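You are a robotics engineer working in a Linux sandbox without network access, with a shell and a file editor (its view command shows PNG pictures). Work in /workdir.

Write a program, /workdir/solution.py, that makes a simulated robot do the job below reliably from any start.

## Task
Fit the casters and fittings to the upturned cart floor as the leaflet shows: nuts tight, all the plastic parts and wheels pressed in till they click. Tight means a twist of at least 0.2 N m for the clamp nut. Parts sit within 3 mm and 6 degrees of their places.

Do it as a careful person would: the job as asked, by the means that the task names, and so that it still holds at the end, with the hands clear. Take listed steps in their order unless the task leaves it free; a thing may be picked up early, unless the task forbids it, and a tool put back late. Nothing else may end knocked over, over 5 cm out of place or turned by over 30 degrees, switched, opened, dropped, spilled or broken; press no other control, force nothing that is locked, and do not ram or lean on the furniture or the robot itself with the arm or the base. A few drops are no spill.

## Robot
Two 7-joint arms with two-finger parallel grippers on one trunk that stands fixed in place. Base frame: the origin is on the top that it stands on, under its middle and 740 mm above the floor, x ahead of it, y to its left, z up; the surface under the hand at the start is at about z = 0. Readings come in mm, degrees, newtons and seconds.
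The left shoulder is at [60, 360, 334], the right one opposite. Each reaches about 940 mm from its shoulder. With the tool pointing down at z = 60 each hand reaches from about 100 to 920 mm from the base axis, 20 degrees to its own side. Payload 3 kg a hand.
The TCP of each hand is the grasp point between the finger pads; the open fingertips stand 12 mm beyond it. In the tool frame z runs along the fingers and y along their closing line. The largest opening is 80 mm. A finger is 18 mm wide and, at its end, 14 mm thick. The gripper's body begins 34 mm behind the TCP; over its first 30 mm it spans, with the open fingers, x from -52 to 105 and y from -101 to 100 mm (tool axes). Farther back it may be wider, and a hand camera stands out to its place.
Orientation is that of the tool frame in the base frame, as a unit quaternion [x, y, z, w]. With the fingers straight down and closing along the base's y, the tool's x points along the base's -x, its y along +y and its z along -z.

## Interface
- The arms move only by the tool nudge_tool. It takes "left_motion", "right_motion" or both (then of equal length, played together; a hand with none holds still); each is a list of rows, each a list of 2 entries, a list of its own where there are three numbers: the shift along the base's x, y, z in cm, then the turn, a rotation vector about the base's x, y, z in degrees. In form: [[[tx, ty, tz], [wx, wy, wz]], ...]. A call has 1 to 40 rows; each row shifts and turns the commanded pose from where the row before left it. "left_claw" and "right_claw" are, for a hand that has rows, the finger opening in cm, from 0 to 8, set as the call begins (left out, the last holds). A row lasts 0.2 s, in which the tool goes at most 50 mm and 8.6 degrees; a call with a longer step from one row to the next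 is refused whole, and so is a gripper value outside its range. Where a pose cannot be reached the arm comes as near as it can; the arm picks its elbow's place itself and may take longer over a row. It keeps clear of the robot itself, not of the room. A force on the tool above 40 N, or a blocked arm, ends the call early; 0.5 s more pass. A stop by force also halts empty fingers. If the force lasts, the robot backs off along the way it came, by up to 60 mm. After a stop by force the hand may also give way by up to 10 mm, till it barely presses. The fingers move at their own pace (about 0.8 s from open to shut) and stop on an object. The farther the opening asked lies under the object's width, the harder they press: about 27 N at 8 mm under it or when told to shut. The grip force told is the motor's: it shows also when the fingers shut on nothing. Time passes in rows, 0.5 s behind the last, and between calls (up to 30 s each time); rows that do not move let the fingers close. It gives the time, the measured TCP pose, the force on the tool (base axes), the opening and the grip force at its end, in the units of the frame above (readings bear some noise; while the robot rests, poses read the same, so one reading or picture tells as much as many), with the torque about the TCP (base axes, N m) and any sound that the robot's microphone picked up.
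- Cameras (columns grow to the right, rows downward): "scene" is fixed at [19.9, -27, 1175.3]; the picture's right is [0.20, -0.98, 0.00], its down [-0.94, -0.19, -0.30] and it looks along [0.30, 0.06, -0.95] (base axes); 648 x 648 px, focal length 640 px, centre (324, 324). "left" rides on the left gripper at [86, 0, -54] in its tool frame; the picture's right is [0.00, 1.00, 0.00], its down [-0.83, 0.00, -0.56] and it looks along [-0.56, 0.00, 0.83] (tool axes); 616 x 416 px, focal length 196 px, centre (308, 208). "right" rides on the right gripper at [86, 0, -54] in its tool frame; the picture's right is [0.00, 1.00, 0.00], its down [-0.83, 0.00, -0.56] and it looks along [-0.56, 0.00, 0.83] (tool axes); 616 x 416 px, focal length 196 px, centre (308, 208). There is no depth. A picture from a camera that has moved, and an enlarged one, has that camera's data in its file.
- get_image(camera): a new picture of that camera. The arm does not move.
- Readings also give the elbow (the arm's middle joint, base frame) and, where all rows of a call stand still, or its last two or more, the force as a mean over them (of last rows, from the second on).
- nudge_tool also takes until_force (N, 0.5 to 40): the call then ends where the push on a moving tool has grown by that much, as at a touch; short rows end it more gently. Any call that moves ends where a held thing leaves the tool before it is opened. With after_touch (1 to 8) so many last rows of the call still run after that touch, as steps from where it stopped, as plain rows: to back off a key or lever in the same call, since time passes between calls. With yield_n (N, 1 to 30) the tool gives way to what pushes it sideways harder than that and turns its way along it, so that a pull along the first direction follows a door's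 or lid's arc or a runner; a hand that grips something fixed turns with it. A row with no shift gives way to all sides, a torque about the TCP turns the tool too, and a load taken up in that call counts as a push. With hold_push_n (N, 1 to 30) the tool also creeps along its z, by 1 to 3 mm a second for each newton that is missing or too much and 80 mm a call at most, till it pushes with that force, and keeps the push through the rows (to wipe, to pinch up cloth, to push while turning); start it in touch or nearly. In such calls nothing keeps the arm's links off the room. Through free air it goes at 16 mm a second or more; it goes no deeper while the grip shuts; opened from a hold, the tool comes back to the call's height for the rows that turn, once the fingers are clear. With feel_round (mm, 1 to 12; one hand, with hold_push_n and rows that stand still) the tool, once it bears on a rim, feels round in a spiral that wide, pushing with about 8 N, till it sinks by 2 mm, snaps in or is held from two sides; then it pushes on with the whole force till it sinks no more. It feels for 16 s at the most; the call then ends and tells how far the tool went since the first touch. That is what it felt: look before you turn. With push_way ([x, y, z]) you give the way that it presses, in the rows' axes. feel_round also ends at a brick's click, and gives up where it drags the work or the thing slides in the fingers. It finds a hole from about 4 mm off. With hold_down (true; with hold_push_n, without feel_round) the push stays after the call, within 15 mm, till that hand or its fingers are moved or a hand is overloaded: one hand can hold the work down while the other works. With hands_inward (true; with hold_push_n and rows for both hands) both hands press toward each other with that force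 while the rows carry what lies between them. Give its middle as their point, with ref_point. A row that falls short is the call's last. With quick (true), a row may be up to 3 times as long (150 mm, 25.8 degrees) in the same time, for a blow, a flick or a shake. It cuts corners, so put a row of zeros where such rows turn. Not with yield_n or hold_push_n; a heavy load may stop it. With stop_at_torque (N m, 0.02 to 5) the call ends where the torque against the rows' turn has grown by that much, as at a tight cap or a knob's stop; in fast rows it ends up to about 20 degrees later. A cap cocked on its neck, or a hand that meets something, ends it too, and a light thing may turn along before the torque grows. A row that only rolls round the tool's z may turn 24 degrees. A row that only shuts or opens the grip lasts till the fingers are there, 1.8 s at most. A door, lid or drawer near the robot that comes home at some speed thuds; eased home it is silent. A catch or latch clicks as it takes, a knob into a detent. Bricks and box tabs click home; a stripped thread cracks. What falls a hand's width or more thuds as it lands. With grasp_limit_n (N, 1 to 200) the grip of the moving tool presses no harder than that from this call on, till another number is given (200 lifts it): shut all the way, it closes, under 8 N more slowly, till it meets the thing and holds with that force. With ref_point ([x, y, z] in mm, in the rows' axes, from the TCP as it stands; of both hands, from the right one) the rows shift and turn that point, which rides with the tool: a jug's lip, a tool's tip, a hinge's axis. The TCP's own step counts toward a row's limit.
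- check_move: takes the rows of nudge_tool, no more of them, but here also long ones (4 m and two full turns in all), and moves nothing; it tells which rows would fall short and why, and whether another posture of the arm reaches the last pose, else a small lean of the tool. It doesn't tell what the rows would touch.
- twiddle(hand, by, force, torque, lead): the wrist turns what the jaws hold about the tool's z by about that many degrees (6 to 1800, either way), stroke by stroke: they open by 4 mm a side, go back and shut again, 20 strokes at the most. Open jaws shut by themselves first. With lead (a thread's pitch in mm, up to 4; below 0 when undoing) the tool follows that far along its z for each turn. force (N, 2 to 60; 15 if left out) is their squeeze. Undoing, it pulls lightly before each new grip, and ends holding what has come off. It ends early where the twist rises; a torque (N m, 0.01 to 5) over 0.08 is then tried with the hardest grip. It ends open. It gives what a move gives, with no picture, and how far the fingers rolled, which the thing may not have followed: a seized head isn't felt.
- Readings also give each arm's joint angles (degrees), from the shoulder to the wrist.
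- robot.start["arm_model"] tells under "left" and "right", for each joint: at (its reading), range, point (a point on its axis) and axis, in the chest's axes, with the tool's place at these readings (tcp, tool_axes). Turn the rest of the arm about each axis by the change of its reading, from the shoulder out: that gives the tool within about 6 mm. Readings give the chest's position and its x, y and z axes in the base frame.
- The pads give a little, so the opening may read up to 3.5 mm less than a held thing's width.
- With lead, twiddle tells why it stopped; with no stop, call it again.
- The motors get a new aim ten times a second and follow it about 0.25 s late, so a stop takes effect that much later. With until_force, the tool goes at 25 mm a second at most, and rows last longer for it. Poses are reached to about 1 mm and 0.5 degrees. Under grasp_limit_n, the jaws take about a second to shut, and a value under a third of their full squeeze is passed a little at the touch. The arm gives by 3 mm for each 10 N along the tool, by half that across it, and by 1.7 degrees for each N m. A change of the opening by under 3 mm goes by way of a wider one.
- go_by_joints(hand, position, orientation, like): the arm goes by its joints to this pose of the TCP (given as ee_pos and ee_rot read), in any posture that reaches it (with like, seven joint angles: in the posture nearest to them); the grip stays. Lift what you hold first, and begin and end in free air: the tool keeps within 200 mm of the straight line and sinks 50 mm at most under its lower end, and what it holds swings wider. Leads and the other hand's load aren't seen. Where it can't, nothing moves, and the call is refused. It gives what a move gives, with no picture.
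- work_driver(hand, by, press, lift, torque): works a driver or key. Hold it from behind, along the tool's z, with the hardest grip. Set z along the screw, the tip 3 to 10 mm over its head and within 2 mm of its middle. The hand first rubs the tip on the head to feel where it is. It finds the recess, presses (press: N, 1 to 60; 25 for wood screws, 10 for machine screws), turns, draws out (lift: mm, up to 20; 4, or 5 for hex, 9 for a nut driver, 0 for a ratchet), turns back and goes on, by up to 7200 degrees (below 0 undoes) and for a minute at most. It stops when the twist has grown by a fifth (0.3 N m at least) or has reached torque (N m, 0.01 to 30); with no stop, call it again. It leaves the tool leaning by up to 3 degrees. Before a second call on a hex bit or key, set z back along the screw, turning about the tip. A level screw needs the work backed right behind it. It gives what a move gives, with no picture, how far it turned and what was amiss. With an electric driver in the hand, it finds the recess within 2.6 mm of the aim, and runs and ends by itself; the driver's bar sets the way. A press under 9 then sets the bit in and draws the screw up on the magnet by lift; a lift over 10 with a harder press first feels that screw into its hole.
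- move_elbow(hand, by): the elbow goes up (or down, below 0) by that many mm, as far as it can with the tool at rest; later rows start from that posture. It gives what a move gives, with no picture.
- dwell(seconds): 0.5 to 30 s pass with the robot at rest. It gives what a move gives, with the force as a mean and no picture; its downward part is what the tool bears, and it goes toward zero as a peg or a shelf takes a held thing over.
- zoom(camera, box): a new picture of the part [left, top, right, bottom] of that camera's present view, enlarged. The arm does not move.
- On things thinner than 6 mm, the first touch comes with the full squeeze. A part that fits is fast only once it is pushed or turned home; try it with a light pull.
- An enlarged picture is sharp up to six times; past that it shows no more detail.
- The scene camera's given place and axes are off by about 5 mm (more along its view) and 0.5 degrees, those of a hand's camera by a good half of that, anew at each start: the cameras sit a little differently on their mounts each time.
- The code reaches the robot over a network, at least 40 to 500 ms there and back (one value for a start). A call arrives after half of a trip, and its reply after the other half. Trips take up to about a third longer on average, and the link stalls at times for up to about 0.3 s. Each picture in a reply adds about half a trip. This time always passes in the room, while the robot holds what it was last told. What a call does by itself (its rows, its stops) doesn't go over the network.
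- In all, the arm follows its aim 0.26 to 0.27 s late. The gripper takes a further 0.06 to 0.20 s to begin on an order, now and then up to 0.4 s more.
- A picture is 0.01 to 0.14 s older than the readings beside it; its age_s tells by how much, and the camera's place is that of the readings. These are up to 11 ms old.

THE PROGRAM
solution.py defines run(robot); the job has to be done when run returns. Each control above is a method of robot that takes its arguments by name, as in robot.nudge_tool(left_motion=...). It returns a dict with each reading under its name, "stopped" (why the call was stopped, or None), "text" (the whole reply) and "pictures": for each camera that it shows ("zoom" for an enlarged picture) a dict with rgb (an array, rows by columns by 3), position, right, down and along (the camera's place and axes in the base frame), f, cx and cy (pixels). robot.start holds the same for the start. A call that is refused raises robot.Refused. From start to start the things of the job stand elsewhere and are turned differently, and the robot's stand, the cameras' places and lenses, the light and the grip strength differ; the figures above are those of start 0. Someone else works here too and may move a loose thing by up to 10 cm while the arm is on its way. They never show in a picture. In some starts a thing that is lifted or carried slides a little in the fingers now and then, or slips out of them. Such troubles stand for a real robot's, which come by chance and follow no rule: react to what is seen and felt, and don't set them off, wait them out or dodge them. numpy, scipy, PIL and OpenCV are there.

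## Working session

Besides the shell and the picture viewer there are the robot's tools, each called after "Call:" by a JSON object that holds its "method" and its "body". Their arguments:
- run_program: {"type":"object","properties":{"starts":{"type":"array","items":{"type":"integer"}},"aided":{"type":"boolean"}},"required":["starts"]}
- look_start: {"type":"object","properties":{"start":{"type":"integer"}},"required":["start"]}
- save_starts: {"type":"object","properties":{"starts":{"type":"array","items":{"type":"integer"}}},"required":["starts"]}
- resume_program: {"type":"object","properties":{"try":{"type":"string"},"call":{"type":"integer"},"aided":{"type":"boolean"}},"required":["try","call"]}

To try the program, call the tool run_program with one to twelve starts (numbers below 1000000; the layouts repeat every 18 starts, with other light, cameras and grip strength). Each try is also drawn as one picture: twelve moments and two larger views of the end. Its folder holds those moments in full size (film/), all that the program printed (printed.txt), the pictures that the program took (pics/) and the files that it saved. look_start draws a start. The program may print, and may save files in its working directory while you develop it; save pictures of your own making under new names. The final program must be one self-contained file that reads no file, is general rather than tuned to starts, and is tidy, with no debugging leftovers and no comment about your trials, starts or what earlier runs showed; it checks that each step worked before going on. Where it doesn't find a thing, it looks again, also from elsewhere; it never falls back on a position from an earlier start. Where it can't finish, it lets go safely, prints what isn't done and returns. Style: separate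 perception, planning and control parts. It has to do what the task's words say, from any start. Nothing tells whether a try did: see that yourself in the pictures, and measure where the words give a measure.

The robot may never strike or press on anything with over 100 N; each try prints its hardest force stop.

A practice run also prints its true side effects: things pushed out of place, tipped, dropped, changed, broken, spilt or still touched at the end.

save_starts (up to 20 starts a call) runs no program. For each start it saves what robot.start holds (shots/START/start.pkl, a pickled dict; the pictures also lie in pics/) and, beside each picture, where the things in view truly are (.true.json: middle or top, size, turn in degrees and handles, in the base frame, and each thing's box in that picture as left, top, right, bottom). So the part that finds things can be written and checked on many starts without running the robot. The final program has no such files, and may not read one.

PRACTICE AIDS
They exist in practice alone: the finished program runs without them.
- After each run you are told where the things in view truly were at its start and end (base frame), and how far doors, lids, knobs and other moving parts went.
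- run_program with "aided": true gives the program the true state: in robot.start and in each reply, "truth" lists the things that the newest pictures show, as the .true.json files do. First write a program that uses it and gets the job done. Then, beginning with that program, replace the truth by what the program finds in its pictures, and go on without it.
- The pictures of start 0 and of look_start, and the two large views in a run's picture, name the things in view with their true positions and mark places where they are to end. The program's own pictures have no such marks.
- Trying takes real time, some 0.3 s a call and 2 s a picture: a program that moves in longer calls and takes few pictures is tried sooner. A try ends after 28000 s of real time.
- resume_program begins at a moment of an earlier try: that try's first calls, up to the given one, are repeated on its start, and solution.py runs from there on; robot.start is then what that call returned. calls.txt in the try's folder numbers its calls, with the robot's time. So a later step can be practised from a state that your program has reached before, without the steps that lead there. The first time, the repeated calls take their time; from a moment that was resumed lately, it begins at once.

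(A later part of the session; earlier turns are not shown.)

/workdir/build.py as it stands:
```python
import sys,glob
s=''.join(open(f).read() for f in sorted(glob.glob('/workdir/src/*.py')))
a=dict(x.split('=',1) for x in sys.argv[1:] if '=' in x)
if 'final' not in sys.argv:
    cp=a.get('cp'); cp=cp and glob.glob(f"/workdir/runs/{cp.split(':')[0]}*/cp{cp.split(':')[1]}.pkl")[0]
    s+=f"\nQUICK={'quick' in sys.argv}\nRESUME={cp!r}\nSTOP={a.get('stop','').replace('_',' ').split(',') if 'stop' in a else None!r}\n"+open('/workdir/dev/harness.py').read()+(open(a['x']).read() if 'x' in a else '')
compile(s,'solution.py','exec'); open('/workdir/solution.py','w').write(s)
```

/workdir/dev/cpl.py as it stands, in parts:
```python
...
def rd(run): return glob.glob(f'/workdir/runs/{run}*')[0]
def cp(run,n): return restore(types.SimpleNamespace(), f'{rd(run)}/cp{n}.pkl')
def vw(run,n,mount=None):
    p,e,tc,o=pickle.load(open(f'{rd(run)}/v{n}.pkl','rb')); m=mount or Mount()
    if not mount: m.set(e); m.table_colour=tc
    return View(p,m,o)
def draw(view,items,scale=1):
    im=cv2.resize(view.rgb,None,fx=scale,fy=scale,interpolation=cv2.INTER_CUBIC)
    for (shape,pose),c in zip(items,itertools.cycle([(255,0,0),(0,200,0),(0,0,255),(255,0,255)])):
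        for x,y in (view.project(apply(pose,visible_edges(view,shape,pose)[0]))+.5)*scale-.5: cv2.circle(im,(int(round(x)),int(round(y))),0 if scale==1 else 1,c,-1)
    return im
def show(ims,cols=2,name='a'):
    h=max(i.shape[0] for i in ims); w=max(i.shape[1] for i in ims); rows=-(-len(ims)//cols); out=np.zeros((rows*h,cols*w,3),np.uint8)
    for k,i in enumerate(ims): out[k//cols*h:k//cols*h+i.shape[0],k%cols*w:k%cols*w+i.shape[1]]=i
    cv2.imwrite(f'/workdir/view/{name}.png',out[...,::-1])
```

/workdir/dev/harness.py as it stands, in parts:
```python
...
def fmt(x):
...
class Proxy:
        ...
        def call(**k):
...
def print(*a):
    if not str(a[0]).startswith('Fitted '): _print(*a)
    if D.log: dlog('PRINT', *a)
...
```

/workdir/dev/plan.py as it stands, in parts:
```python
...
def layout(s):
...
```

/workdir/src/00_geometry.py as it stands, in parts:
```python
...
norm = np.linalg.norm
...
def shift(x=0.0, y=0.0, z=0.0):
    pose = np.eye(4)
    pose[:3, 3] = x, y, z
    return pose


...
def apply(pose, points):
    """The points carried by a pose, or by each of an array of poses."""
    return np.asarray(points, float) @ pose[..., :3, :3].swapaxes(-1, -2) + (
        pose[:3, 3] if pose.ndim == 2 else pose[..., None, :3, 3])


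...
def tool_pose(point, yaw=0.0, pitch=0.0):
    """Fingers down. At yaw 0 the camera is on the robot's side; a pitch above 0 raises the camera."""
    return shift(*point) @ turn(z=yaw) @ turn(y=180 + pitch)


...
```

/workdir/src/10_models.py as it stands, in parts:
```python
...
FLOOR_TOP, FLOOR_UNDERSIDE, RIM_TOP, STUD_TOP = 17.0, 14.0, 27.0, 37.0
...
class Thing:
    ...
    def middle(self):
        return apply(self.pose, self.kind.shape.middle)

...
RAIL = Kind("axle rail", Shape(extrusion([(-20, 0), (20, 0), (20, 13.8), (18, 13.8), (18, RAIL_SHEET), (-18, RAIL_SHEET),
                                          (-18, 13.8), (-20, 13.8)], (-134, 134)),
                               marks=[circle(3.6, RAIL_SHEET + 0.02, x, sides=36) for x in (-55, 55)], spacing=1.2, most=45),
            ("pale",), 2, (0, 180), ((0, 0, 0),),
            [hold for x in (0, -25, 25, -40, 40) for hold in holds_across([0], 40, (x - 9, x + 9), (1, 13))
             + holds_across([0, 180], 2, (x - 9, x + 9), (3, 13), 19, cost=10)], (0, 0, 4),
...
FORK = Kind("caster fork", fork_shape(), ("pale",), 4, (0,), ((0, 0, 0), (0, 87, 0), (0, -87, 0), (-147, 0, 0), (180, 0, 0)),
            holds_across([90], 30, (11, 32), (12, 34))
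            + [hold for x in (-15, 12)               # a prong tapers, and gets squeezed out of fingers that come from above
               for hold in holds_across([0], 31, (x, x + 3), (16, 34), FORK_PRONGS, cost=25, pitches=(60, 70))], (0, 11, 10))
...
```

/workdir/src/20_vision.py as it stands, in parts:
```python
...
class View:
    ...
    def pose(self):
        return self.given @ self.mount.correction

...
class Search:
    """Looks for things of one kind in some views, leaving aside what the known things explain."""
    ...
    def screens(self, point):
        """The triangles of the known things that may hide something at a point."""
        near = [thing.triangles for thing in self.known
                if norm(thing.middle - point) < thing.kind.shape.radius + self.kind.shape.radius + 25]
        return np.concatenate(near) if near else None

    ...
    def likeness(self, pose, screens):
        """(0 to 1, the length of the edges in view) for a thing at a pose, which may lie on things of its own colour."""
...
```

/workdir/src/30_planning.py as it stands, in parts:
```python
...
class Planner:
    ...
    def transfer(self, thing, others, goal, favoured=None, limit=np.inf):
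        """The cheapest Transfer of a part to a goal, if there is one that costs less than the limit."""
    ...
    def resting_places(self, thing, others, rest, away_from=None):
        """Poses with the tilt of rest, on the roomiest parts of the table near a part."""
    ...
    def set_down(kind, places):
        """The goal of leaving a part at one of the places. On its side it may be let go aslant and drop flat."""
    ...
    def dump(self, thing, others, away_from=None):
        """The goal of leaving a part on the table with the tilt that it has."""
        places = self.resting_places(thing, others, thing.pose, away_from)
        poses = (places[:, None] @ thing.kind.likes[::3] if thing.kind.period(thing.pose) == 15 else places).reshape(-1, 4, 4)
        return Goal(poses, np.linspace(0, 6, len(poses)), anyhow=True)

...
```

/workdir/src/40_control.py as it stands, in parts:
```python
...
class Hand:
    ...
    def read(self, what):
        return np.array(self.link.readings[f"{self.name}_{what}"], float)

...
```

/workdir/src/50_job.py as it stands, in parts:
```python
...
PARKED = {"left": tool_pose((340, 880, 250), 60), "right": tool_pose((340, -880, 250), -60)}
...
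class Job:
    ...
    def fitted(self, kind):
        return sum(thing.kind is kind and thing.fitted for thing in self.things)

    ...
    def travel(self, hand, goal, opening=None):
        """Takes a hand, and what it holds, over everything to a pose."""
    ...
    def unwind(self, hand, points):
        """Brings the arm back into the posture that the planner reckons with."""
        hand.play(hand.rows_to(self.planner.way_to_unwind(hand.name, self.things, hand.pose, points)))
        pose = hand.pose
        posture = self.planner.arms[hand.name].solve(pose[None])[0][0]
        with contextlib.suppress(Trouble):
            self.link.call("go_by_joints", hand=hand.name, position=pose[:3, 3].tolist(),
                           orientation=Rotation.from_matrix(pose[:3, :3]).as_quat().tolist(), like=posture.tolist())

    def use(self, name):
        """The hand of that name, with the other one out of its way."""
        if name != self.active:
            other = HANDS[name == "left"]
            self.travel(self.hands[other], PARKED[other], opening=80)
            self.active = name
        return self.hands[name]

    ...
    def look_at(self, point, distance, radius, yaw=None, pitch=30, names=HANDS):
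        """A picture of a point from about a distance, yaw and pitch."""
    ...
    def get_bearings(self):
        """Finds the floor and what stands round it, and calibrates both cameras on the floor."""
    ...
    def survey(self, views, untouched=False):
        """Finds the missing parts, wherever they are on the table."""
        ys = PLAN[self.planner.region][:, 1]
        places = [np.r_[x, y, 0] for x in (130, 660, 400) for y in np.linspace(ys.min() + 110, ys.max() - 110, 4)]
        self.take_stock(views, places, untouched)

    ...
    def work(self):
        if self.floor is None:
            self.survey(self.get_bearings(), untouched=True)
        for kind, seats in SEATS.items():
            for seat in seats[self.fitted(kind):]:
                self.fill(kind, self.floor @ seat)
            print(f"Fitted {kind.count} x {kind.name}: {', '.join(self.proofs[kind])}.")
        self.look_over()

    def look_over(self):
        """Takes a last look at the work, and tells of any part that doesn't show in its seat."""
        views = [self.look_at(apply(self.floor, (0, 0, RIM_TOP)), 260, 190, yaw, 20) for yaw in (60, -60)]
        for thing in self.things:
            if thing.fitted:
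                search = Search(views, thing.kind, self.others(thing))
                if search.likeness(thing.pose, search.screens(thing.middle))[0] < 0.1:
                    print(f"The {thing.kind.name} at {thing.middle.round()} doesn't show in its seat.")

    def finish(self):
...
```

```bash
cat /tmp/pa.txt /tmp/pb.txt | cut -c1-900; ps aux | grep plan.py | head; cat /tmp/bash_jobs.1000/046013405322/rc
```

```text
0 [set fork@580,365 l30 L0 60>60 w30] 58s
1 [set wheel@170,-268 l48 L0 -30>-30 w50] [set wheel@273,-395 r17 L0 60>0 w21] [set bush@165,-347 r52 L0 60>60 w18] 415s
2  82s
3 [set catch@656,-198 r1 L0 0>0 w16] [set bush@188,-212 l39 L2 30>0 w24] [set bush@538,576 l24 L2 -30>60 w18] [set fork@182,362 r70 L0 60>60 w31] [fit wheel@200,-352 r44 L0 50>50 w50] 167s
4 [set nut@437,-125 r12 L0 10>10 w26 p4] [set catch@116,-533 r30 L0 50>50 w38] 54s
5 [fit fork@303,218 r17 L0 0>0 w30 o] [set nut@152,-432 r42 L0 60>60 w26] 122s
6 [set catch@374,-118 r4 L0 0>0 w16] 66s
7 [set catch@586,-180 r0 L0 0>0 w16] 70s
8 [set wheel@329,-324 r14 L0 60>0 w21] [set catch@281,-295 r35 L2 -35>55 w38 p4] [set fork@130,225 l69 L0 60>60 w31] 206s
9 [set wheel@434,86 r1 L0 -0>-0 w21] [set catch@100,-239 r31 L0 50>50 w38] [set bush@519,-362 r37 L3 -30>38 w18 p4] [set bush@416,-140 r23 L2 -30>60 w18] 127s
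10 [set bush@562,-51 r33 L3 -20>48 w18 p4] [set bush@494,-405 r25 L2 -30>60 w18] [fit fork@268,89 r23 L0 10>10 w30 o] 141s
11 [set fork@180,260 l65 L0 60>60 w31] 60s
12 [set catch@586,-367 r5 L0 -10>-10 w16] [set bush@187,-348 r29 L0 50>50 w18] [fit rail@463,132 r24 L0 0>0 w40 o] [set fork@161,275 l40 L0 60>60 w30] [set wheel@99,-208 l42 L0 50>50 w50] 100s
13 [set bush@344,-241 l35 L3 50>-18 w18 p4] [set bush@428,-132 r26 L2 -30>60 w18] 142s
14 [set fork@457,79 r5 L0 0>0 w30 o] [set catch@284,-216 l24 L2 30>30 w38] [set catch@462,589 l29 L2 -35>55 w38] [fit rail@504,362 l33 L0 0>0 w2 o] 98s
15 [set nut@403,-126 r27 L0 -20>-20 w26 p4 o any] [set catch@277,-480 r31 L2 30>8 w38] [set catch@656,-580 r36 L2 -35>55 w38] [set fork@246,382 l33 L0 40>40 w34 any] 107s
16  50s
17 [set wheel@432,-132 r3 L0 -0>0 w21] [set catch@463,-399 r8 L2 -0>-0 w38] [set catch@476,-608 r26 L2 -35>55 w38] [set bush@334,-470 r17 L2 30>30 w18] [set bush@474,-606 r33 L2 -30>60 w18] 201s
agent    11440  0.0  0.0   4320  2684 ?        S    09:18   0:00 grep plan.py
0
```

```bash
cd /workdir/dev && export OMP_NUM_THREADS=1 OPENBLAS_NUM_THREADS=1 && cat > t3.py <<'E'
from plan import *
job=layout(15)
job2=cp('042_start33',1119)
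for j in (job,job2):
    f=[t for t in j.things if t.kind is FORK and norm(t.middle[:2]-[246,382])<10][0]
    print(f.pose.round(2)[:2],[fmt(t) for t in j.things if t is not f and norm(t.middle-f.middle)<260])
    others=[t for t in j.things if t is not f and (t.kind not in (FORK,RAIL) or t.fitted)]
    pl=j.planner.resting_places(f,others,FORK.rests[0])
    print(len(pl),[fmt(j.planner.transfer(f,others,j.planner.set_down(FORK,pl[i:i+8]))) for i in range(0,len(pl),8)])
    print(fmt(j.planner.transfer(f,others,j.planner.dump(f,others))))
E
timeout 300 python t3.py
```

```text
[[  0.97  -0.26   0.   245.52]
 [  0.26   0.97   0.   381.81]] ['axle rail@[357.1 185.4   6.9]L0', 'caster fork@[267.  152.3  19.9]L0', 'caster fork@[195.6 254.3  19.9]L0']
48 ['None', 'None', 'None', 'None', 'None', 'None']
<right c35 w10.0 p6.0,6.0 o0 to(336.6,385.5,37.7 y-30.0 p40.0)>
[[  0.96  -0.27   0.   245.19]
 [  0.27   0.96   0.   381.15]] ['clamp nut@[440.2 388.2  10.8]L0']
48 ['<left c60 w31 p6.0,6.0 o0 to(309.4,377.4,27.1 y45.0 p60.0)>', '<left c59 w31 p6.0,6.0 o0 to(329.1,308.0,27.1 y0.0 p60.0)>', '<left c62 w31 p6.0,6.0 o0 to(413.4,284.6,27.1 y-45.0 p60.0)>', '<left c60 w31 p6.0,6.0 o0 to(329.1,238.0,27.1 y0.0 p60.0)>', '<left c60 w31 p6.0,6.0 o0 to(379.4,227.4,27.1 y45.0 p60.0)>', '<left c63 w31 p6.0,6.0 o0 to(484.0,254.9,27.1 y-90.0 p60.0)>']
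<left c36 w34.0 p6.0,6.0 o0 to(331.4,382.6,24.0 y20.0 p40.0)>
```

```bash
cd /workdir && cat > dev/e_unwind.py <<'E'

def experiment(job):
    job.survey(job.get_bearings(), untouched=True)
    hand = job.use("right"); job.travel(hand, tool_pose((450,-300,200),0), opening=80)
    real = Job.unwind
    def ja(tag): print(tag, hand.read("joint angles").round().tolist())
    for like, goal in (([80,31,-140,141,21,65,-19], tool_pose((627,-574,150),0)), ([-101,-32,41,141,22,66,-19], tool_pose((299,204,150),104,-10))):
        P = tool_pose((290,-700,340),-55)
        job.travel(hand, P)
        for _ in range(5):
            try:
                job.link.call("go_by_joints", hand="right", position=P[:3,3].tolist(), orientation=Rotation.from_matrix(P[:3,:3]).as_quat().tolist(), like=like); break
            except Trouble as e: print(e)
        ja('parked')
        Job.unwind = lambda *a: None
        try: job.travel(hand, goal)
        except Trouble as e: print(e)
        Job.unwind = real
        ja('out')
        try: job.travel(hand, tool_pose((480,5,150),90))
        except Trouble as e: print(e)
        ja('after')
    for goal in (tool_pose((299,204,120),104), tool_pose((502,-49,120),-90), tool_pose((200,-100,120),0), tool_pose((350,100,120),170)):
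        job.travel(hand, goal); ja('work'); job.travel(hand, PARKED['right']); ja('park')
E
python build.py x=dev/e_unwind.py
```

```text
(no output)
```

Call:
{"method": "run_program", "body": {"starts": [35]}}

```text
start 35: the program ran to its end; ended at 179 s after 78 calls; force stops 0; side effects: none; picture: runs/043_start35/film.png
truly, at the start (base frame, mm): axle rail middle [418.0, 177.0, 7.0], turned 99.0 degrees; axle rail middle [508.0, 290.0, 7.0], turned -89.0 degrees; caster fork middle [235.0, -131.0, 20.0], turned 112.0 degrees; caster fork middle [296.0, 92.0, 20.0], turned -9.0 degrees; caster fork middle [184.0, 258.0, 20.0], turned -99.0 degrees; canister ring middle [477.0, -330.0, 14.0], turned -99.0 degrees; door catch middle [493.0, -596.0, 13.0], turned -102.0 degrees; door catch middle [463.0, -400.0, 8.0], turned 157.0 degrees; pivot bush middle [616.0, -433.0, 12.0], turned 116.0 degrees; pivot bush middle [334.0, -470.0, 9.0], turned -57.0 degrees; clamp nut middle [246.0, -253.0, 11.0], turned 16.0 degrees; clamp nut middle [181.0, -198.0, 11.0], turned -63.0 degrees; clamp nut middle [370.0, -347.0, 11.0], turned -35.0 degrees; clamp nut middle [567.0, -399.0, 11.0], turned -96.0 degrees; small wheel middle [432.0, -133.0, 25.0], turned 109.0 degrees; small wheel middle [353.0, -621.0, 25.0], turned -37.0 degrees
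truly, at the end (base frame, mm): axle rail middle [418.0, 177.0, 7.0], turned 99.0 degrees; axle rail middle [508.0, 290.0, 7.0], turned -89.0 degrees; caster fork middle [235.0, -131.0, 20.0], turned 112.0 degrees; caster fork middle [296.0, 92.0, 20.0], turned -9.0 degrees; caster fork middle [184.0, 258.0, 20.0], turned -99.0 degrees; caster fork middle [344.0, 365.0, 20.0], turned 114.0 degrees; canister ring middle [477.0, -330.0, 14.0], turned -99.0 degrees; door catch middle [493.0, -596.0, 13.0], turned -102.0 degrees; door catch middle [463.0, -400.0, 8.0], turned 157.0 degrees; pivot bush middle [616.0, -433.0, 12.0], turned 116.0 degrees; pivot bush middle [334.0, -470.0, 9.0], turned -57.0 degrees; clamp nut middle [246.0, -253.0, 11.0], turned 16.0 degrees; clamp nut middle [181.0, -198.0, 11.0], turned -63.0 degrees; clamp nut middle [370.0, -347.0, 11.0], turned -35.0 degrees; clamp nut middle [567.0, -399.0, 11.0], turned -96.0 degrees; small wheel middle [432.0, -133.0, 25.0], turned 109.0 degrees
parked [77.0, 34.0, -137.0, 141.0, 24.0, 67.0, -21.0]
out [104.0, -43.0, -120.0, 112.0, -47.0, 54.0, 9.0]
after [14.0, 19.0, 27.0, 126.0, -13.0, 38.0, -40.0]
parked [-101.0, -32.0, 41.0, 142.0, 22.0, 66.0, -20.0]
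out [-55.0, -46.0, 116.0, 115.0, 64.0, 52.0, -78.0]
after [43.0, 16.0, -2.0, 126.0, 1.0, 38.0, -50.0]
work [62.0, 28.0, 5.0, 114.0, -4.0, 39.0, -34.0]
park [-12.0, 20.0, -53.0, 115.0, 20.0, 54.0, -15.0]
EXC Trouble('the right hand finds no way')
fitted 0 calls 78 sim 179 real 145 cpu 44 rss 318
```

```bash
cd /workdir && ./L 043_start35 50 80 | cut -c1-260
```

```text
[51 t110] l 24 [-39.2 981.4 146.4] {claw: 8.0} (339.4,881.0,249.4 y60.0 p0.1) F [0.1, 1.0, 0.0] M [0.01, 0.0, -0.02] w 79.9 
[53 t116] r 24 [110.6 580. -49.7] {claw: 8.0} (450.1,-300.9,199.3 y-0.2 p0.0) F [-0.3, 1.0, 0.1] M [0.04, 0.0, -0.06] w 80.0 
[55 t119] r 12 [-160.1 -399.1 140.7] (290.4,-698.2,340.5 y-54.8 p-0.1) F [-0.2, 0.0, 0.4] M [0.02, 0.01, -0.02] w 80.0 
[56 t124] go_by r 0 {hand: right} (290.4,-699.5,340.3 y-54.7 p0.1) F [-1.1, -0.7, 0.7] M [0.06, 0.01, 0.02] w 80.0 
[56 t124] PRINT parked [77.0, 34.0, -137.0, 141.0, 24.0, 67.0, -21.0]
[58 t130] r 24 [ 336.6 125.5 -190.3] (626.6,-575.4,149.0 y-0.2 p-0.2) F [-0.6, -0.3, -0.6] M [-0.01, -0.02, 0.02] w 80.0 
[58 t130] PRINT out [104.0, -43.0, -120.0, 112.0, -47.0, 54.0, 9.0]
[58 t130] > unwind right,.
[59 t132] r 5 [-117.84 44.91 51. ] (507.7,-529.7,201.2 y-0.2 p-0.2) F [-0.2, 0.8, -0.3] M [-0.02, -0.02, 0.01] w 80.0 
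[60 t135] go_by r 0 {hand: right} (508.2,-529.6,200.7 y-0.1 p-0.1) F [-0.5, 0.1, -1.0] M [-0.02, 0.0, 0.03] w 80.0 
[62 t141] r 24 [-28.2 534.6 -50.7] (478.7,5.4,151.0 y89.9 p-0.1) F [-0.4, 0.8, -0.4] M [-0.01, 0.01, -0.04] w 80.0 
[62 t141] PRINT after [14.0, 19.0, 27.0, 126.0, -13.0, 38.0, -40.0]
[64 t146] r 24 [-188.7 -705.4 189. ] (290.5,-700.8,339.4 y-55.0 p-0.1) F [0.6, -0.4, -0.3] M [0.0, -0.01, 0.01] w 80.0 
[65 t149] go_by r 0 {hand: right} (290.0,-700.4,339.9 y-54.9 p0.1) F [-0.1, -0.3, 0.0] M [-0.01, -0.01, -0.01] w 80.0 
[65 t149] PRINT parked [-101.0, -32.0, 41.0, 142.0, 22.0, 66.0, -20.0]
[67 t154] r 24 [ 9. 904.4 -189.9] (297.9,205.8,148.8 y103.9 p-10.1) F [0.2, 0.0, 0.3] M [0.0, -0.04, -0.05] w 80.0 
[67 t154] PRINT out [-55.0, -46.0, 116.0, 115.0, 64.0, 52.0, -78.0]
[67 t154] > unwind right,.
[68 t156] r 7 [ 70.74 -198. 51.2 ] (370.0,3.2,200.2 y104.0 p-0.2) F [-0.6, -0.5, 0.1] M [0.0, 0.01, -0.01] w 80.0 
[69 t160] go_by r 0 {hand: right} (370.4,2.7,199.6 y103.8 p-0.2) F [0.7, 0.9, -0.4] M [0.01, 0.04, -0.02] w 80.0 
[71 t161] r 3 [109.6 2.3 -49.6] (479.8,4.6,151.9 y90.3 p-0.2) F [0.0, 0.8, 0.9] M [-0.04, 0.03, 0.01] w 80.0 
[71 t161] PRINT after [43.0, 16.0, -2.0, 126.0, 1.0, 38.0, -50.0]
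[73 t163] r 8 [-180.8 199.4 -31.9] (299.3,203.7,118.2 y103.6 p0.3) F [0.4, 0.3, -0.4] M [0.05, -0.02, -0.01] w 80.0 
[73 t163] PRINT work [62.0, 28.0, 5.0, 114.0, -4.0, 39.0, -34.0]
[75 t173] r 40 [ 66.46 -1002.86 120.82] (366.4,-800.2,236.1 y-46.1 p0.1) F [0.0, -0.4, 0.1] M [0.0, -0.01, 0.02] w 80.0 
[76 t174] r 2 [-25.76 -80.84 10.98] (338.9,-879.3,247.9 y-59.7 p-0.1) F [-0.5, 0.8, 0.1] M [-0.02, -0.01, 0.02] w 80.0 
[76 t174] PRINT park [-12.0, 20.0, -53.0, 115.0, 20.0, 54.0, -15.0]
[76 t174] > unwind right,.
[77 t177] r 5 [ 29.74 151.7 -47.9 ] (368.7,-729.4,201.2 y-59.7 p-0.4) F [-0.2, -0.2, 0.9] M [0.0, -0.01, 0.0] w 80.0 
[78 t179] go_by r 0 {hand: right} (369.8,-729.0,201.0 y-59.7 p-0.2) F [-0.3, 0.4, -1.1] M [0.01, 0.0, 0.01] w 80.0 
[78 t179] PRINT EXC Trouble(the right hand finds no way)
[78 t179] Traceback (most recent call last):
[78 t179] mounts [array([-0.02, -0.07, 2.96, 0.25, -0.2 , 0.12]), array([-0.89, 0.66, 0.1 , 0.1 , -0.2 , -0.23])]
[78 t179] PRINT fitted 0 calls 78 sim 179 real 145 cpu 44 rss 318
```

```bash
cd /workdir/dev && export OMP_NUM_THREADS=1 OPENBLAS_NUM_THREADS=1 && cat > t3.py <<'E'
from cpl import *
for s in (32,33,34,35,36):
    R=f'042_start{s}'
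    n=max(int(re.findall(r'cp(\d+)',f)[0]) for f in glob.glob(rd(R)+'/cp*.pkl'))
    ns=[k for k in sorted(int(re.findall(r'v(\d+)',f)[0]) for f in glob.glob(rd(R)+'/v*.pkl')) if k>n]
    job=cp(R,n); views=[vw(R,k) for k in ns]
    out=[]
    for t in job.things:
        if t.fitted:
            se=Search(views,t.kind,job.others(t)); sc=se.screens(t.middle)
            out.append(f"{t.kind.name.split()[-1][:2]}{se.likeness(t.pose,sc)[0]:.2f}/{se.likeness(shift(6,6,0)@t.pose,sc)[0]:.2f}/{se.likeness(shift(0,0,6)@t.pose,sc)[0]:.2f}")
    print(s,ns,' '.join(out))
    if s==32: show([v.rgb for v in views]+[draw(v,[(t.kind.shape,t.pose) for t in job.things if t.fitted]) for v in views])
E
timeout 300 python t3.py
```

```text
32 [1047, 1051] ri0.76/0.36/0.68 ca0.53/0.12/0.46 ca0.56/0.10/0.48 bu0.61/0.05/0.39 bu0.69/0.08/0.40 ra0.48/0.39/0.57 ra0.72/0.29/0.66 fo0.19/0.21/0.16 fo0.13/0.16/0.13 fo0.28/0.24/0.24 fo0.33/0.24/0.34 nu0.73/0.22/0.46 nu0.74/0.11/0.46 nu0.70/0.17/0.57 nu0.70/0.18/0.54 wh0.58/0.22/0.39 wh0.52/0.19/0.34 wh0.47/0.21/0.37 wh0.55/0.24/0.45
33 [1570, 1574] ri0.72/0.36/0.68 ca0.59/0.10/0.49 ca0.60/0.11/0.49 bu0.44/0.05/0.37 bu0.71/0.07/0.41 ra0.53/0.37/0.62 ra0.75/0.29/0.64 fo0.20/0.18/0.21 fo0.16/0.13/0.18 fo0.37/0.29/0.35 fo0.25/0.23/0.24 nu0.71/0.17/0.53 nu0.72/0.11/0.51 nu0.65/0.12/0.63 nu0.72/0.15/0.58 wh0.53/0.17/0.28 wh0.55/0.12/0.24 wh0.49/0.21/0.41 wh0.45/0.29/0.27
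34 [853, 857] ri0.72/0.35/0.64 ca0.54/0.11/0.47 ca0.57/0.07/0.51 bu0.53/0.05/0.39 bu0.68/0.04/0.43 ra0.48/0.37/0.55 ra0.73/0.27/0.65 fo0.15/0.17/0.14 fo0.15/0.13/0.14 fo0.29/0.22/0.24 fo0.30/0.22/0.30 nu0.69/0.22/0.44 nu0.72/0.12/0.43 nu0.66/0.13/0.54 nu0.70/0.15/0.52 wh0.57/0.18/0.30 wh0.56/0.12/0.27 wh0.48/0.22/0.40 wh0.55/0.27/0.48
35 [1027, 1031] ri0.77/0.35/0.68 ca0.58/0.12/0.48 ca0.60/0.09/0.51 bu0.59/0.04/0.36 bu0.68/0.04/0.38 ra0.54/0.37/0.54 ra0.78/0.30/0.70 fo0.16/0.14/0.16 fo0.19/0.15/0.16 fo0.41/0.29/0.35 fo0.39/0.26/0.35 nu0.74/0.25/0.44 nu0.74/0.13/0.46 nu0.65/0.17/0.49 nu0.72/0.18/0.59 wh0.60/0.18/0.29 wh0.65/0.12/0.31 wh0.55/0.23/0.51 wh0.55/0.28/0.54
36 [815, 819] ri0.71/0.33/0.65 ca0.59/0.13/0.47 ca0.55/0.11/0.47 bu0.55/0.04/0.34 bu0.68/0.06/0.32 ra0.51/0.36/0.48 ra0.73/0.31/0.63 fo0.22/0.15/0.17 fo0.16/0.18/0.14 fo0.34/0.23/0.30 fo0.36/0.26/0.33 nu0.64/0.19/0.36 nu0.74/0.14/0.43 nu0.59/0.15/0.49 nu0.46/0.11/0.33 wh0.66/0.18/0.31 wh0.58/0.14/0.30 wh0.58/0.25/0.40 wh0.57/0.30/0.48
```

View /workdir/view/a.png

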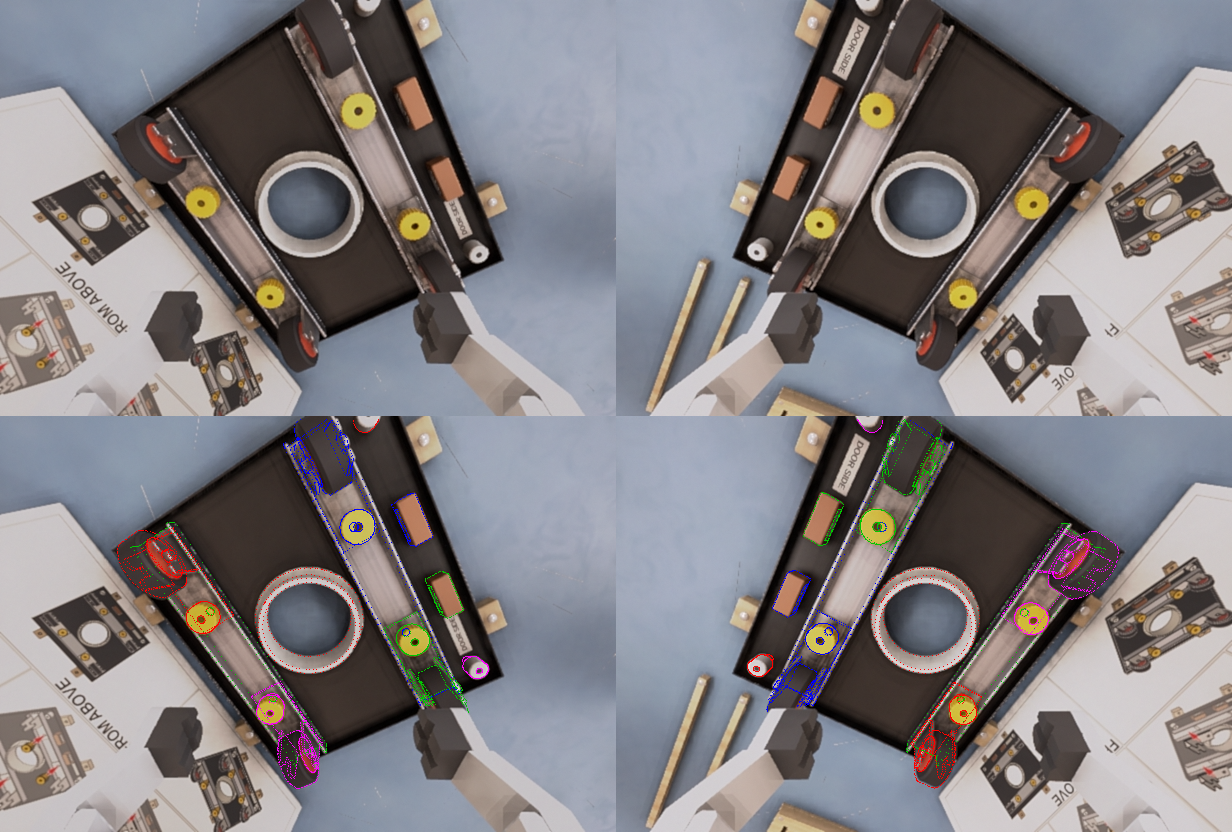

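```bash
cd /workdir && cat > /tmp/p.py <<'E'
def sub(path, old, new):
    s=open(path).read(); assert s.count(old)==1,(path,old,s.count(old)); open(path,'w').write(s.replace(old,new))
J='src/50_job.py'
sub(J,'''        self.look_over()

    def look_over(self):
        """Takes a last look at the work, and tells of any part that doesn't show in its seat."""
        views = [self.look_at(apply(self.floor, (0, 0, RIM_TOP)), 260, 190, yaw, 20) for yaw in (60, -60)]
        for thing in self.things:
            if thing.fitted:
                search = Search(views, thing.kind, self.others(thing))
                if search.likeness(thing.pose, search.screens(thing.middle))[0] < 0.1:
                    print(f"The {thing.kind.name} at {thing.middle.round()} doesn't show in its seat.")
''','''        with contextlib.suppress(Trouble):
            self.look_over()

    def look_over(self):
        """Takes a last look at the work. A part that doesn't show in its seat no longer counts as fitted."""
        views = [self.look_at(apply(self.floor, (0, 0, RIM_TOP)), 280, 215, yaw, 20) for yaw in (60, -60)]
        for thing in self.things:
            if thing.fitted and thing.kind is not FORK:          # the forks are hidden under the nuts and the wheels
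                search = Search(views, thing.kind, self.others(thing))
                thing.fitted = search.likeness(thing.pose, search.screens(thing.middle))[0] > 0.2
''')
E
python /tmp/p.py && python build.py
```

```text
(no output)
```

Call:
{"method": "run_program", "body": {"starts": [19,21,23,24,26,27]}}

```text
start 19: the program ran to its end; ended at 2122 s after 808 calls; force stops 0; side effects: none; picture: runs/044_start19/film.png
truly, at the start (base frame, mm): axle rail middle [421.0, 393.0, 7.0], turned -79.0 degrees; axle rail middle [522.0, 443.0, 7.0], turned 95.0 degrees; caster fork middle [203.0, 244.0, 20.0], turned 3.0 degrees; caster fork middle [206.0, 99.0, 20.0], turned 73.0 degrees; caster fork middle [291.0, 435.0, 20.0], turned 175.0 degrees; caster fork middle [262.0, 574.0, 20.0], turned 21.0 degrees; canister ring middle [493.0, -142.0, 14.0], turned -93.0 degrees; door catch middle [657.0, -186.0, 13.0], turned 144.0 degrees; door catch middle [572.0, -348.0, 13.0], turned 162.0 degrees; pivot bush middle [503.0, -365.0, 12.0], turned 35.0 degrees; pivot bush middle [168.0, -347.0, 12.0], turned -2.0 degrees; clamp nut middle [210.0, -197.0, 11.0], turned 47.0 degrees; clamp nut middle [288.0, -101.0, 11.0], turned 165.0 degrees; clamp nut middle [479.0, -435.0, 11.0], turned 98.0 degrees; clamp nut middle [126.0, 22.0, 11.0], turned -119.0 degrees; small wheel middle [274.0, -395.0, 25.0], turned -145.0 degrees
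truly, at the end (base frame, mm): axle rail middle [502.0, 96.0, 24.0], turned -90.0 degrees; axle rail middle [352.0, 96.0, 24.0], turned 90.0 degrees; caster fork middle [352.0, 10.0, 39.0], turned -180.0 degrees; caster fork middle [503.0, 181.0, 39.0], turned 0.0 degrees; caster fork middle [351.0, 182.0, 39.0], turned 0.0 degrees; caster fork middle [502.0, 9.0, 39.0], turned -180.0 degrees; canister ring middle [427.0, 96.0, 23.0], turned -109.0 degrees; door catch middle [309.0, 60.0, 20.0], turned -89.0 degrees; door catch middle [309.0, 132.0, 20.0], turned 90.0 degrees; pivot bush middle [309.0, 216.0, 19.0], turned 6.0 degrees; pivot bush middle [309.0, -24.0, 19.0], turned 42.0 degrees; clamp nut middle [352.0, 41.0, 33.0], turned 8.0 degrees; clamp nut middle [502.0, 151.0, 33.0], turned -48.0 degrees; clamp nut middle [502.0, 41.0, 33.0], turned -53.0 degrees; clamp nut middle [352.0, 151.0, 33.0], turned -6.0 degrees; small wheel middle [351.0, 206.0, 51.0], turned 0.0 degrees
All parts are fitted.
fitted 19 calls 808 sim 2122 real 2581 cpu 641 rss 377

start 21: the program ran to its end; ended at 2737 s after 1127 calls; force stops 0; side effects: none; picture: runs/044_start21/film.png
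truly, at the start (base frame, mm): axle rail middle [400.0, 418.0, 7.0], turned -91.0 degrees; axle rail middle [272.0, 623.0, 7.0], turned -168.0 degrees; caster fork middle [182.0, 366.0, 20.0], turned 168.0 degrees; caster fork middle [231.0, 241.0, 20.0], turned -65.0 degrees; caster fork middle [256.0, 367.0, 20.0], turned -20.0 degrees; caster fork middle [521.0, 453.0, 20.0], turned 57.0 degrees; canister ring middle [433.0, -113.0, 14.0], turned -68.0 degrees; door catch middle [571.0, -198.0, 13.0], turned 2.0 degrees; door catch middle [656.0, -196.0, 13.0], turned -114.0 degrees; pivot bush middle [510.0, -254.0, 20.0], turned 78.0 degrees; pivot bush middle [189.0, -209.0, 9.0], turned 58.0 degrees; clamp nut middle [219.0, 22.0, 11.0], turned 180.0 degrees; clamp nut middle [197.0, -150.0, 11.0], turned -11.0 degrees; clamp nut middle [313.0, -355.0, 11.0], turned 109.0 degrees; small wheel middle [241.0, 107.0, 25.0], turned -39.0 degrees; small wheel middle [630.0, -370.0, 25.0], turned -7.0 degrees
truly, at the end (base frame, mm): axle rail middle [503.0, 96.0, 24.0], turned -90.0 degrees; axle rail middle [352.0, 96.0, 24.0], turned 90.0 degrees; caster fork middle [352.0, 11.0, 39.0], turned 180.0 degrees; caster fork middle [503.0, 10.0, 39.0], turned 180.0 degrees; caster fork middle [352.0, 181.0, 39.0], turned 0.0 degrees; caster fork middle [502.0, 183.0, 39.0], turned 0.0 degrees; canister ring middle [427.0, 96.0, 23.0], turned -83.0 degrees; door catch middle [309.0, 132.0, 20.0], turned 90.0 degrees; door catch middle [309.0, 60.0, 20.0], turned 90.0 degrees; pivot bush middle [309.0, 216.0, 19.0], turned 34.0 degrees; pivot bush middle [309.0, -24.0, 19.0], turned 150.0 degrees; clamp nut middle [352.0, 41.0, 33.0], turned -157.0 degrees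; clamp nut middle [502.0, 151.0, 33.0], turned 169.0 degrees; clamp nut middle [502.0, 41.0, 33.0], turned 42.0 degrees; clamp nut middle [352.0, 151.0, 33.0], turned 31.0 degrees; small wheel middle [352.0, 205.0, 51.0], turned 0.0 degrees
Trying again: the left hand didn't get there: stopped in row 2 (left hand): the held thing left the tool.
Trying again: the right hand finds no way.
Trying again: the right hand finds no way.
Trying again: the left hand didn't get there: stopped in row 5 (left hand): the held thing left the tool.
Trying again: the right hand finds no way.
Trying again: the fingers met something on the way down to the wheel.
All parts are fitted.
fitted 19 calls 1127 sim 2737 real 2666 cpu 300 rss 393

start 23: the program ran to its end; ended at 1972 s after 791 calls; force stops 0; side effects: none; picture: runs/044_start23/film.png
truly, at the start (base frame, mm): axle rail middle [399.0, 354.0, 7.0], turned -92.0 degrees; axle rail middle [461.0, 358.0, 7.0], turned -90.0 degrees; caster fork middle [304.0, 218.0, 20.0], turned -38.0 degrees; caster fork middle [268.0, 346.0, 20.0], turned -164.0 degrees; caster fork middle [567.0, 372.0, 20.0], turned 49.0 degrees; caster fork middle [305.0, 462.0, 20.0], turned -99.0 degrees; canister ring middle [462.0, -171.0, 14.0], turned -36.0 degrees; door catch middle [245.0, -350.0, 13.0], turned -83.0 degrees; door catch middle [363.0, -467.0, 13.0], turned 53.0 degrees; pivot bush middle [400.0, -411.0, 12.0], turned 102.0 degrees; pivot bush middle [328.0, -109.0, 12.0], turned -24.0 degrees; clamp nut middle [164.0, 71.0, 11.0], turned 126.0 degrees; clamp nut middle [455.0, -448.0, 11.0], turned -113.0 degrees; clamp nut middle [152.0, -432.0, 11.0], turned 146.0 degrees; clamp nut middle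 [177.0, -129.0, 11.0], turned -46.0 degrees; small wheel middle [240.0, 36.0, 25.0], turned 8.0 degrees
truly, at the end (base frame, mm): axle rail middle [353.0, 47.0, 24.0], turned -90.0 degrees; axle rail middle [502.0, 46.0, 24.0], turned -90.0 degrees; caster fork middle [501.0, -41.0, 39.0], turned -180.0 degrees; caster fork middle [353.0, -39.0, 39.0], turned 180.0 degrees; caster fork middle [503.0, 133.0, 39.0], turned 0.0 degrees; caster fork middle [352.0, 132.0, 39.0], turned 0.0 degrees; canister ring middle [427.0, 46.0, 23.0], turned -20.0 degrees; door catch middle [309.0, 10.0, 20.0], turned -90.0 degrees; door catch middle [309.0, 82.0, 20.0], turned 90.0 degrees; pivot bush middle [309.0, -74.0, 19.0], turned 143.0 degrees; pivot bush middle [309.0, 166.0, 19.0], turned -141.0 degrees; clamp nut middle [502.0, -9.0, 33.0], turned 14.0 degrees; clamp nut middle [502.0, 101.0, 33.0], turned -100.0 degrees; clamp nut middle [352.0, -9.0, 33.0], turned 156.0 degrees; clamp nut middle [352.0, 101.0, 33.0], turned 162.0 degrees; small wheel middle [501.0, -65.0, 51.0], turned 0.0 degrees
All parts are fitted.
fitted 19 calls 791 sim 1972 real 1778 cpu 189 rss 396

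start 24: the program ran to its end; ended at 1272 s after 756 calls; force stops 0; side effects: none; picture: runs/044_start24/film.png
truly, at the start (base frame, mm): axle rail middle [375.0, 374.0, 7.0], turned -79.0 degrees; axle rail middle [536.0, 428.0, 7.0], turned -66.0 degrees; caster fork middle [265.0, 266.0, 20.0], turned -118.0 degrees; caster fork middle [170.0, 112.0, 20.0], turned -145.0 degrees; caster fork middle [387.0, 564.0, 20.0], turned -103.0 degrees; caster fork middle [189.0, 460.0, 20.0], turned 145.0 degrees; canister ring middle [454.0, -186.0, 14.0], turned -90.0 degrees; door catch middle [584.0, -360.0, 13.0], turned -140.0 degrees; door catch middle [374.0, -119.0, 13.0], turned -74.0 degrees; pivot bush middle [312.0, -445.0, 12.0], turned -116.0 degrees; clamp nut middle [118.0, 6.0, 11.0], turned 112.0 degrees; clamp nut middle [359.0, -257.0, 11.0], turned 107.0 degrees; clamp nut middle [249.0, -118.0, 11.0], turned -171.0 degrees; clamp nut middle [539.0, -221.0, 11.0], turned -76.0 degrees; small wheel middle [342.0, -195.0, 25.0], turned 127.0 degrees; small wheel middle [357.0, -368.0, 25.0], turned 64.0 degrees
truly, at the end (base frame, mm): axle rail middle [375.0, 374.0, 7.0], turned -79.0 degrees; axle rail middle [536.0, 428.0, 7.0], turned -66.0 degrees; caster fork middle [265.0, 266.0, 20.0], turned -118.0 degrees; caster fork middle [170.0, 112.0, 20.0], turned -145.0 degrees; caster fork middle [387.0, 564.0, 20.0], turned -103.0 degrees; caster fork middle [189.0, 460.0, 20.0], turned 145.0 degrees; canister ring middle [427.0, 46.0, 23.0], turned -80.0 degrees; door catch middle [306.0, 85.0, 25.0], turned 94.0 degrees; door catch middle [309.0, 10.0, 20.0], turned -90.0 degrees; pivot bush middle [612.0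, -366.0, 9.0], turned -54.0 degrees; pivot bush middle [460.0, -67.0, 29.0], turned 94.0 degrees; clamp nut middle [118.0, 6.0, 11.0], turned 112.0 degrees; clamp nut middle [359.0, -257.0, 11.0], turned 107.0 degrees; clamp nut middle [249.0, -118.0, 11.0], turned -171.0 degrees; clamp nut middle [539.0, -221.0, 11.0], turned -76.0 degrees; small wheel middle [342.0, -195.0, 25.0], turned 127.0 degrees
Trying again: the door catch has slid too far in the fingers.
Trying again: it is unclear how the door catch sits in the fingers.
Trying again: the door catch is not home in its seat.
Trying again: it is unclear how the pivot bush sits in the fingers.
Trying again: it is unclear how the pivot bush sits in the fingers.
Trying again: it is unclear how the pivot bush sits in the fingers.
Trying again: the right hand didn't get there: stopped in row 10 (right hand): the held thing left the tool.
Trying again: it is unclear how the pivot bush sits in the fingers.
Trying again: it is unclear how the pivot bush sits in the fingers.
Trying again: it is unclear how the pivot bush sits in the fingers.
Trying again: it is unclear how the pivot bush sits in the fingers.
Trying again: it is unclear how the pivot bush sits in the fingers.
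Trying again: it is unclear how the pivot bush sits in the fingers.
Trying again: it is unclear how the pivot bush sits in the fingers.
Trying again: the right hand didn't get there: stopped in row 11 (right hand): the held thing left the tool.
EXC Trouble("pivot bush 1 can't be fitted")
fitted 3 calls 756 sim 1272 real 1242 cpu 237 rss 377

start 26: the program ran to its end; ended at 2034 s after 868 calls; force stops 0; side effects: none; picture: runs/044_start26/film.png
truly, at the start (base frame, mm): axle rail middle [392.0, 401.0, 7.0], turned -91.0 degrees; axle rail middle [461.0, 308.0, 7.0], turned -90.0 degrees; caster fork middle [176.0, 66.0, 20.0], turned -104.0 degrees; caster fork middle [555.0, 335.0, 20.0], turned -18.0 degrees; caster fork middle [131.0, 225.0, 20.0], turned -23.0 degrees; caster fork middle [277.0, 214.0, 20.0], turned 161.0 degrees; canister ring middle [440.0, -237.0, 14.0], turned -83.0 degrees; door catch middle [233.0, -520.0, 13.0], turned 52.0 degrees; door catch middle [281.0, -296.0, 8.0], turned -87.0 degrees; pivot bush middle [179.0, -317.0, 12.0], turned 178.0 degrees; pivot bush middle [646.0, -343.0, 12.0], turned -115.0 degrees; clamp nut middle [474.0, -493.0, 11.0], turned 11.0 degrees; clamp nut middle [196.0, -18.0, 11.0], turned -61.0 degrees; clamp nut middle [552.0, -252.0, 11.0], turned 28.0 degrees; clamp nut middle [345.0, -257.0, 11.0], turned 52.0 degrees; small wheel middle [648.0, -270.0, 25.0], turned -72.0 degrees
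truly, at the end (base frame, mm): axle rail middle [352.0, -3.0, 24.0], turned 90.0 degrees; axle rail middle [503.0, -4.0, 24.0], turned 90.0 degrees; caster fork middle [502.0, 81.0, 39.0], turned 0.0 degrees; caster fork middle [353.0, 81.0, 39.0], turned 0.0 degrees; caster fork middle [352.0, -89.0, 39.0], turned -180.0 degrees; caster fork middle [503.0, -91.0, 39.0], turned -180.0 degrees; canister ring middle [427.0, -4.0, 23.0], turned -68.0 degrees; door catch middle [309.0, 32.0, 20.0], turned 90.0 degrees; door catch middle [309.0, -40.0, 20.0], turned -90.0 degrees; pivot bush middle [309.0, -124.0, 19.0], turned -168.0 degrees; pivot bush middle [309.0, 116.0, 19.0], turned -56.0 degrees; clamp nut middle [502.0, -59.0, 33.0], turned -55.0 degrees; clamp nut middle [352.0, 51.0, 33.0], turned -119.0 degrees; clamp nut middle [502.0, 51.0, 33.0], turned 37.0 degrees; clamp nut middle [352.0, -59.0, 33.0], turned -55.0 degrees; small wheel middle [352.0, -113.0, 51.0], turned 0.0 degrees
All parts are fitted.
fitted 19 calls 868 sim 2034 real 1920 cpu 294 rss 530

start 27: the program ran to its end; ended at 2529 s after 920 calls; force stops 0; side effects: none; picture: runs/044_start27/film.png
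truly, at the start (base frame, mm): axle rail middle [376.0, 406.0, 7.0], turned -95.0 degrees; axle rail middle [495.0, 382.0, 7.0], turned -86.0 degrees; caster fork middle [148.0, 165.0, 20.0], turned -79.0 degrees; caster fork middle [166.0, 54.0, 20.0], turned -66.0 degrees; caster fork middle [271.0, 316.0, 20.0], turned 64.0 degrees; canister ring middle [482.0, -104.0, 14.0], turned 153.0 degrees; door catch middle [99.0, -239.0, 13.0], turned 151.0 degrees; door catch middle [375.0, -187.0, 13.0], turned 179.0 degrees; pivot bush middle [519.0, -363.0, 12.0], turned -143.0 degrees; pivot bush middle [672.0, -223.0, 12.0], turned 19.0 degrees; clamp nut middle [256.0, -69.0, 11.0], turned 1.0 degrees; clamp nut middle [184.0, -185.0, 11.0], turned 8.0 degrees; clamp nut middle [364.0, -60.0, 11.0], turned -89.0 degrees; clamp nut middle [417.0, -357.0, 11.0], turned 71.0 degrees; small wheel middle [433.0, 86.0, 25.0], turned -154.0 degrees; small wheel middle [279.0, -183.0, 25.0], turned -90.0 degrees
truly, at the end (base frame, mm): axle rail middle [352.0, 96.0, 24.0], turned 90.0 degrees; axle rail middle [501.0, 96.0, 24.0], turned -90.0 degrees; caster fork middle [502.0, 11.0, 39.0], turned -180.0 degrees; caster fork middle [502.0, 182.0, 39.0], turned 0.0 degrees; caster fork middle [351.0, 181.0, 39.0], turned 0.0 degrees; caster fork middle [352.0, 9.0, 39.0], turned 180.0 degrees; canister ring middle [427.0, 96.0, 23.0], turned -147.0 degrees; door catch middle [309.0, 60.0, 20.0], turned -90.0 degrees; door catch middle [309.0, 132.0, 20.0], turned -90.0 degrees; pivot bush middle [309.0, -24.0, 19.0], turned -180.0 degrees; pivot bush middle [309.0, 216.0, 19.0], turned 52.0 degrees; clamp nut middle [502.0, 151.0, 33.0], turned 112.0 degrees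; clamp nut middle [352.0, 41.0, 33.0], turned -136.0 degrees; clamp nut middle [502.0, 41.0, 33.0], turned -91.0 degrees; clamp nut middle [352.0, 151.0, 33.0], turned -101.0 degrees; small wheel middle [502.0, 206.0, 51.0], turned -180.0 degrees
All parts are fitted.
fitted 19 calls 920 sim 2529 real 2292 cpu 203 rss 523
```

```bash
cd /workdir && ./L 044_start24 0 200 | grep -E "calibrate|in_hand|TROUBLE|near|mounts|> (fit|press|set_aside)" | cut -c1-200 | head -60; tail -3 runs/044_start24/log.txt | cut -c1-300; for s in 19 21 23 26 27; do grep mounts runs/044_start$s/log.txt | cut -c1-200; done
```

```text
[50 t76] = calibrate .,(424.0,48.0,0.0 y0.1 p180.0) -> (426.9,46.2,0.0 y0.1 p180.0)
[56 t102] = near wheel q0.75 wheel@[ 727.5 -265.4 24.9]L0 was [ 723.4 -266.4 24.9]
[56 t102] > fit ring@[ 453.7 -186.8 14. ]L0,<left c13 w4 p6.0,6.0 o0 to(452.4,80.9,34.4 y-36.2 p0.0)>,(426.9,46.2,9.0 y0.1 p180.0)
[65 t126] = near ring q0.80 ring@[ 453.8 -185.6 14. ]L0 was [ 453.7 -186.8 14. ]
[80 t143] = in_hand ring q0.79 [ 2.27 0.27 0.01 -0. -0.38 -0.04]
[89 t158] > fit door catch@[ 584. -362.1 12.4]L0,<right c6 w38 p6.0,6.0 o0 to(308.8,82.1,32.9 y-179.9 p0.0)>,(308.8,82.1,7.0 y90.1 p180.0)
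[98 t172] = near door catch q0.63 door catch@[ 582.9 -362.2 12.4]L0 was [ 584. -362.1 12.4]
[111 t195] = in_hand door catch q0.60 [ 8.05 0.31 0.03 -0.05 5.95 0.11]
[111 t195] ! insert TROUBLE the door catch has slid too far in the fingers
[111 t195] ! fit TROUBLE the door catch has slid too far in the fingers
[129 t230] = near clamp nut q0.72 clamp nut@[ 542.7 -223. 10.8]L0 was [ 539.4 -221.2 10.8]
[129 t230] > fit door catch@[ 623.6 -435.2 12.4]L0,<right c3 w38 p6.0,6.0 o0 to(308.8,82.1,32.9 y-179.9 p0.0)>,(308.8,82.1,7.0 y90.1 p180.0)
[136 t242] = near door catch q0.60 door catch@[ 622.5 -435.6 12.4]L0 was [ 623.6 -435.2 12.4]
[151 t268] = in_hand door catch q0.57 [ -7.45 0.02 5.03 -0.01 -11.75 0.02]
[158 t282] > press door catch,(308.8,82.1,7.0 y90.1 p180.0)
[170 t301] > set_aside door catch@[ 374.6 -119.3 12.4]L0,<right c4 w16 p6.0,6.0 o0 to(624.0,-430.0,22.9 y0.0 p0.0)>
[177 t311] = near door catch q0.82 door catch@[ 375.7 -116.3 12.4]L0 was [ 374.6 -119.3 12.4]
[193 t333] = in_hand door catch q0.34 [ 0.6 0.05 -0.08 -0. 4.51 0.01]
[193 t333] ! set_aside TROUBLE it is unclear how the door catch sits in the fingers

[756 t1272 r1242] mounts [array([ 1.05,  3.33, -4.08,  0.11, -0.19, -0.08]), array([-0.28,  1.44, -1.01,  0.58,  0.2 ,  0.16])]
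[756 t1272 r1242] PRINT fitted 3 calls 756 sim 1272 real 1242 cpu 237 rss 377
[808 t2122 r2581] mounts [array([-2.11,  0.2 ,  0.9 ,  0.18,  0.21,  0.1 ]), array([-0.15,  0.93,  2.63,  0.02,  0.02,  0.21])]
[1127 t2737 r2666] mounts [array([-0.99,  0.25,  0.97,  0.03, -0.07,  0.03]), array([ 1.91,  0.93, -2.38,  0.32, -0.03, -0.13])]
[791 t1972 r1778] mounts [array([ 2.28, -2.29, -0.15,  0.04,  0.15,  0.17]), array([ 1.31, -0.47,  0.93,  0.22,  0.38, -0.07])]
[868 t2034 r1920] mounts [array([-2.47, -0.08, -5.77, -0.4 , -0.01,  0.12]), array([-0.61,  0.02, -1.11, -0.09, -0.07,  0.12])]
[920 t2529 r2292] mounts [array([ 0.46,  1.07, -2.42,  0.18, -0.09, -0.03]), array([ 0.86,  2.  , -3.85, -0.13, -0.07, -0.11])]
```

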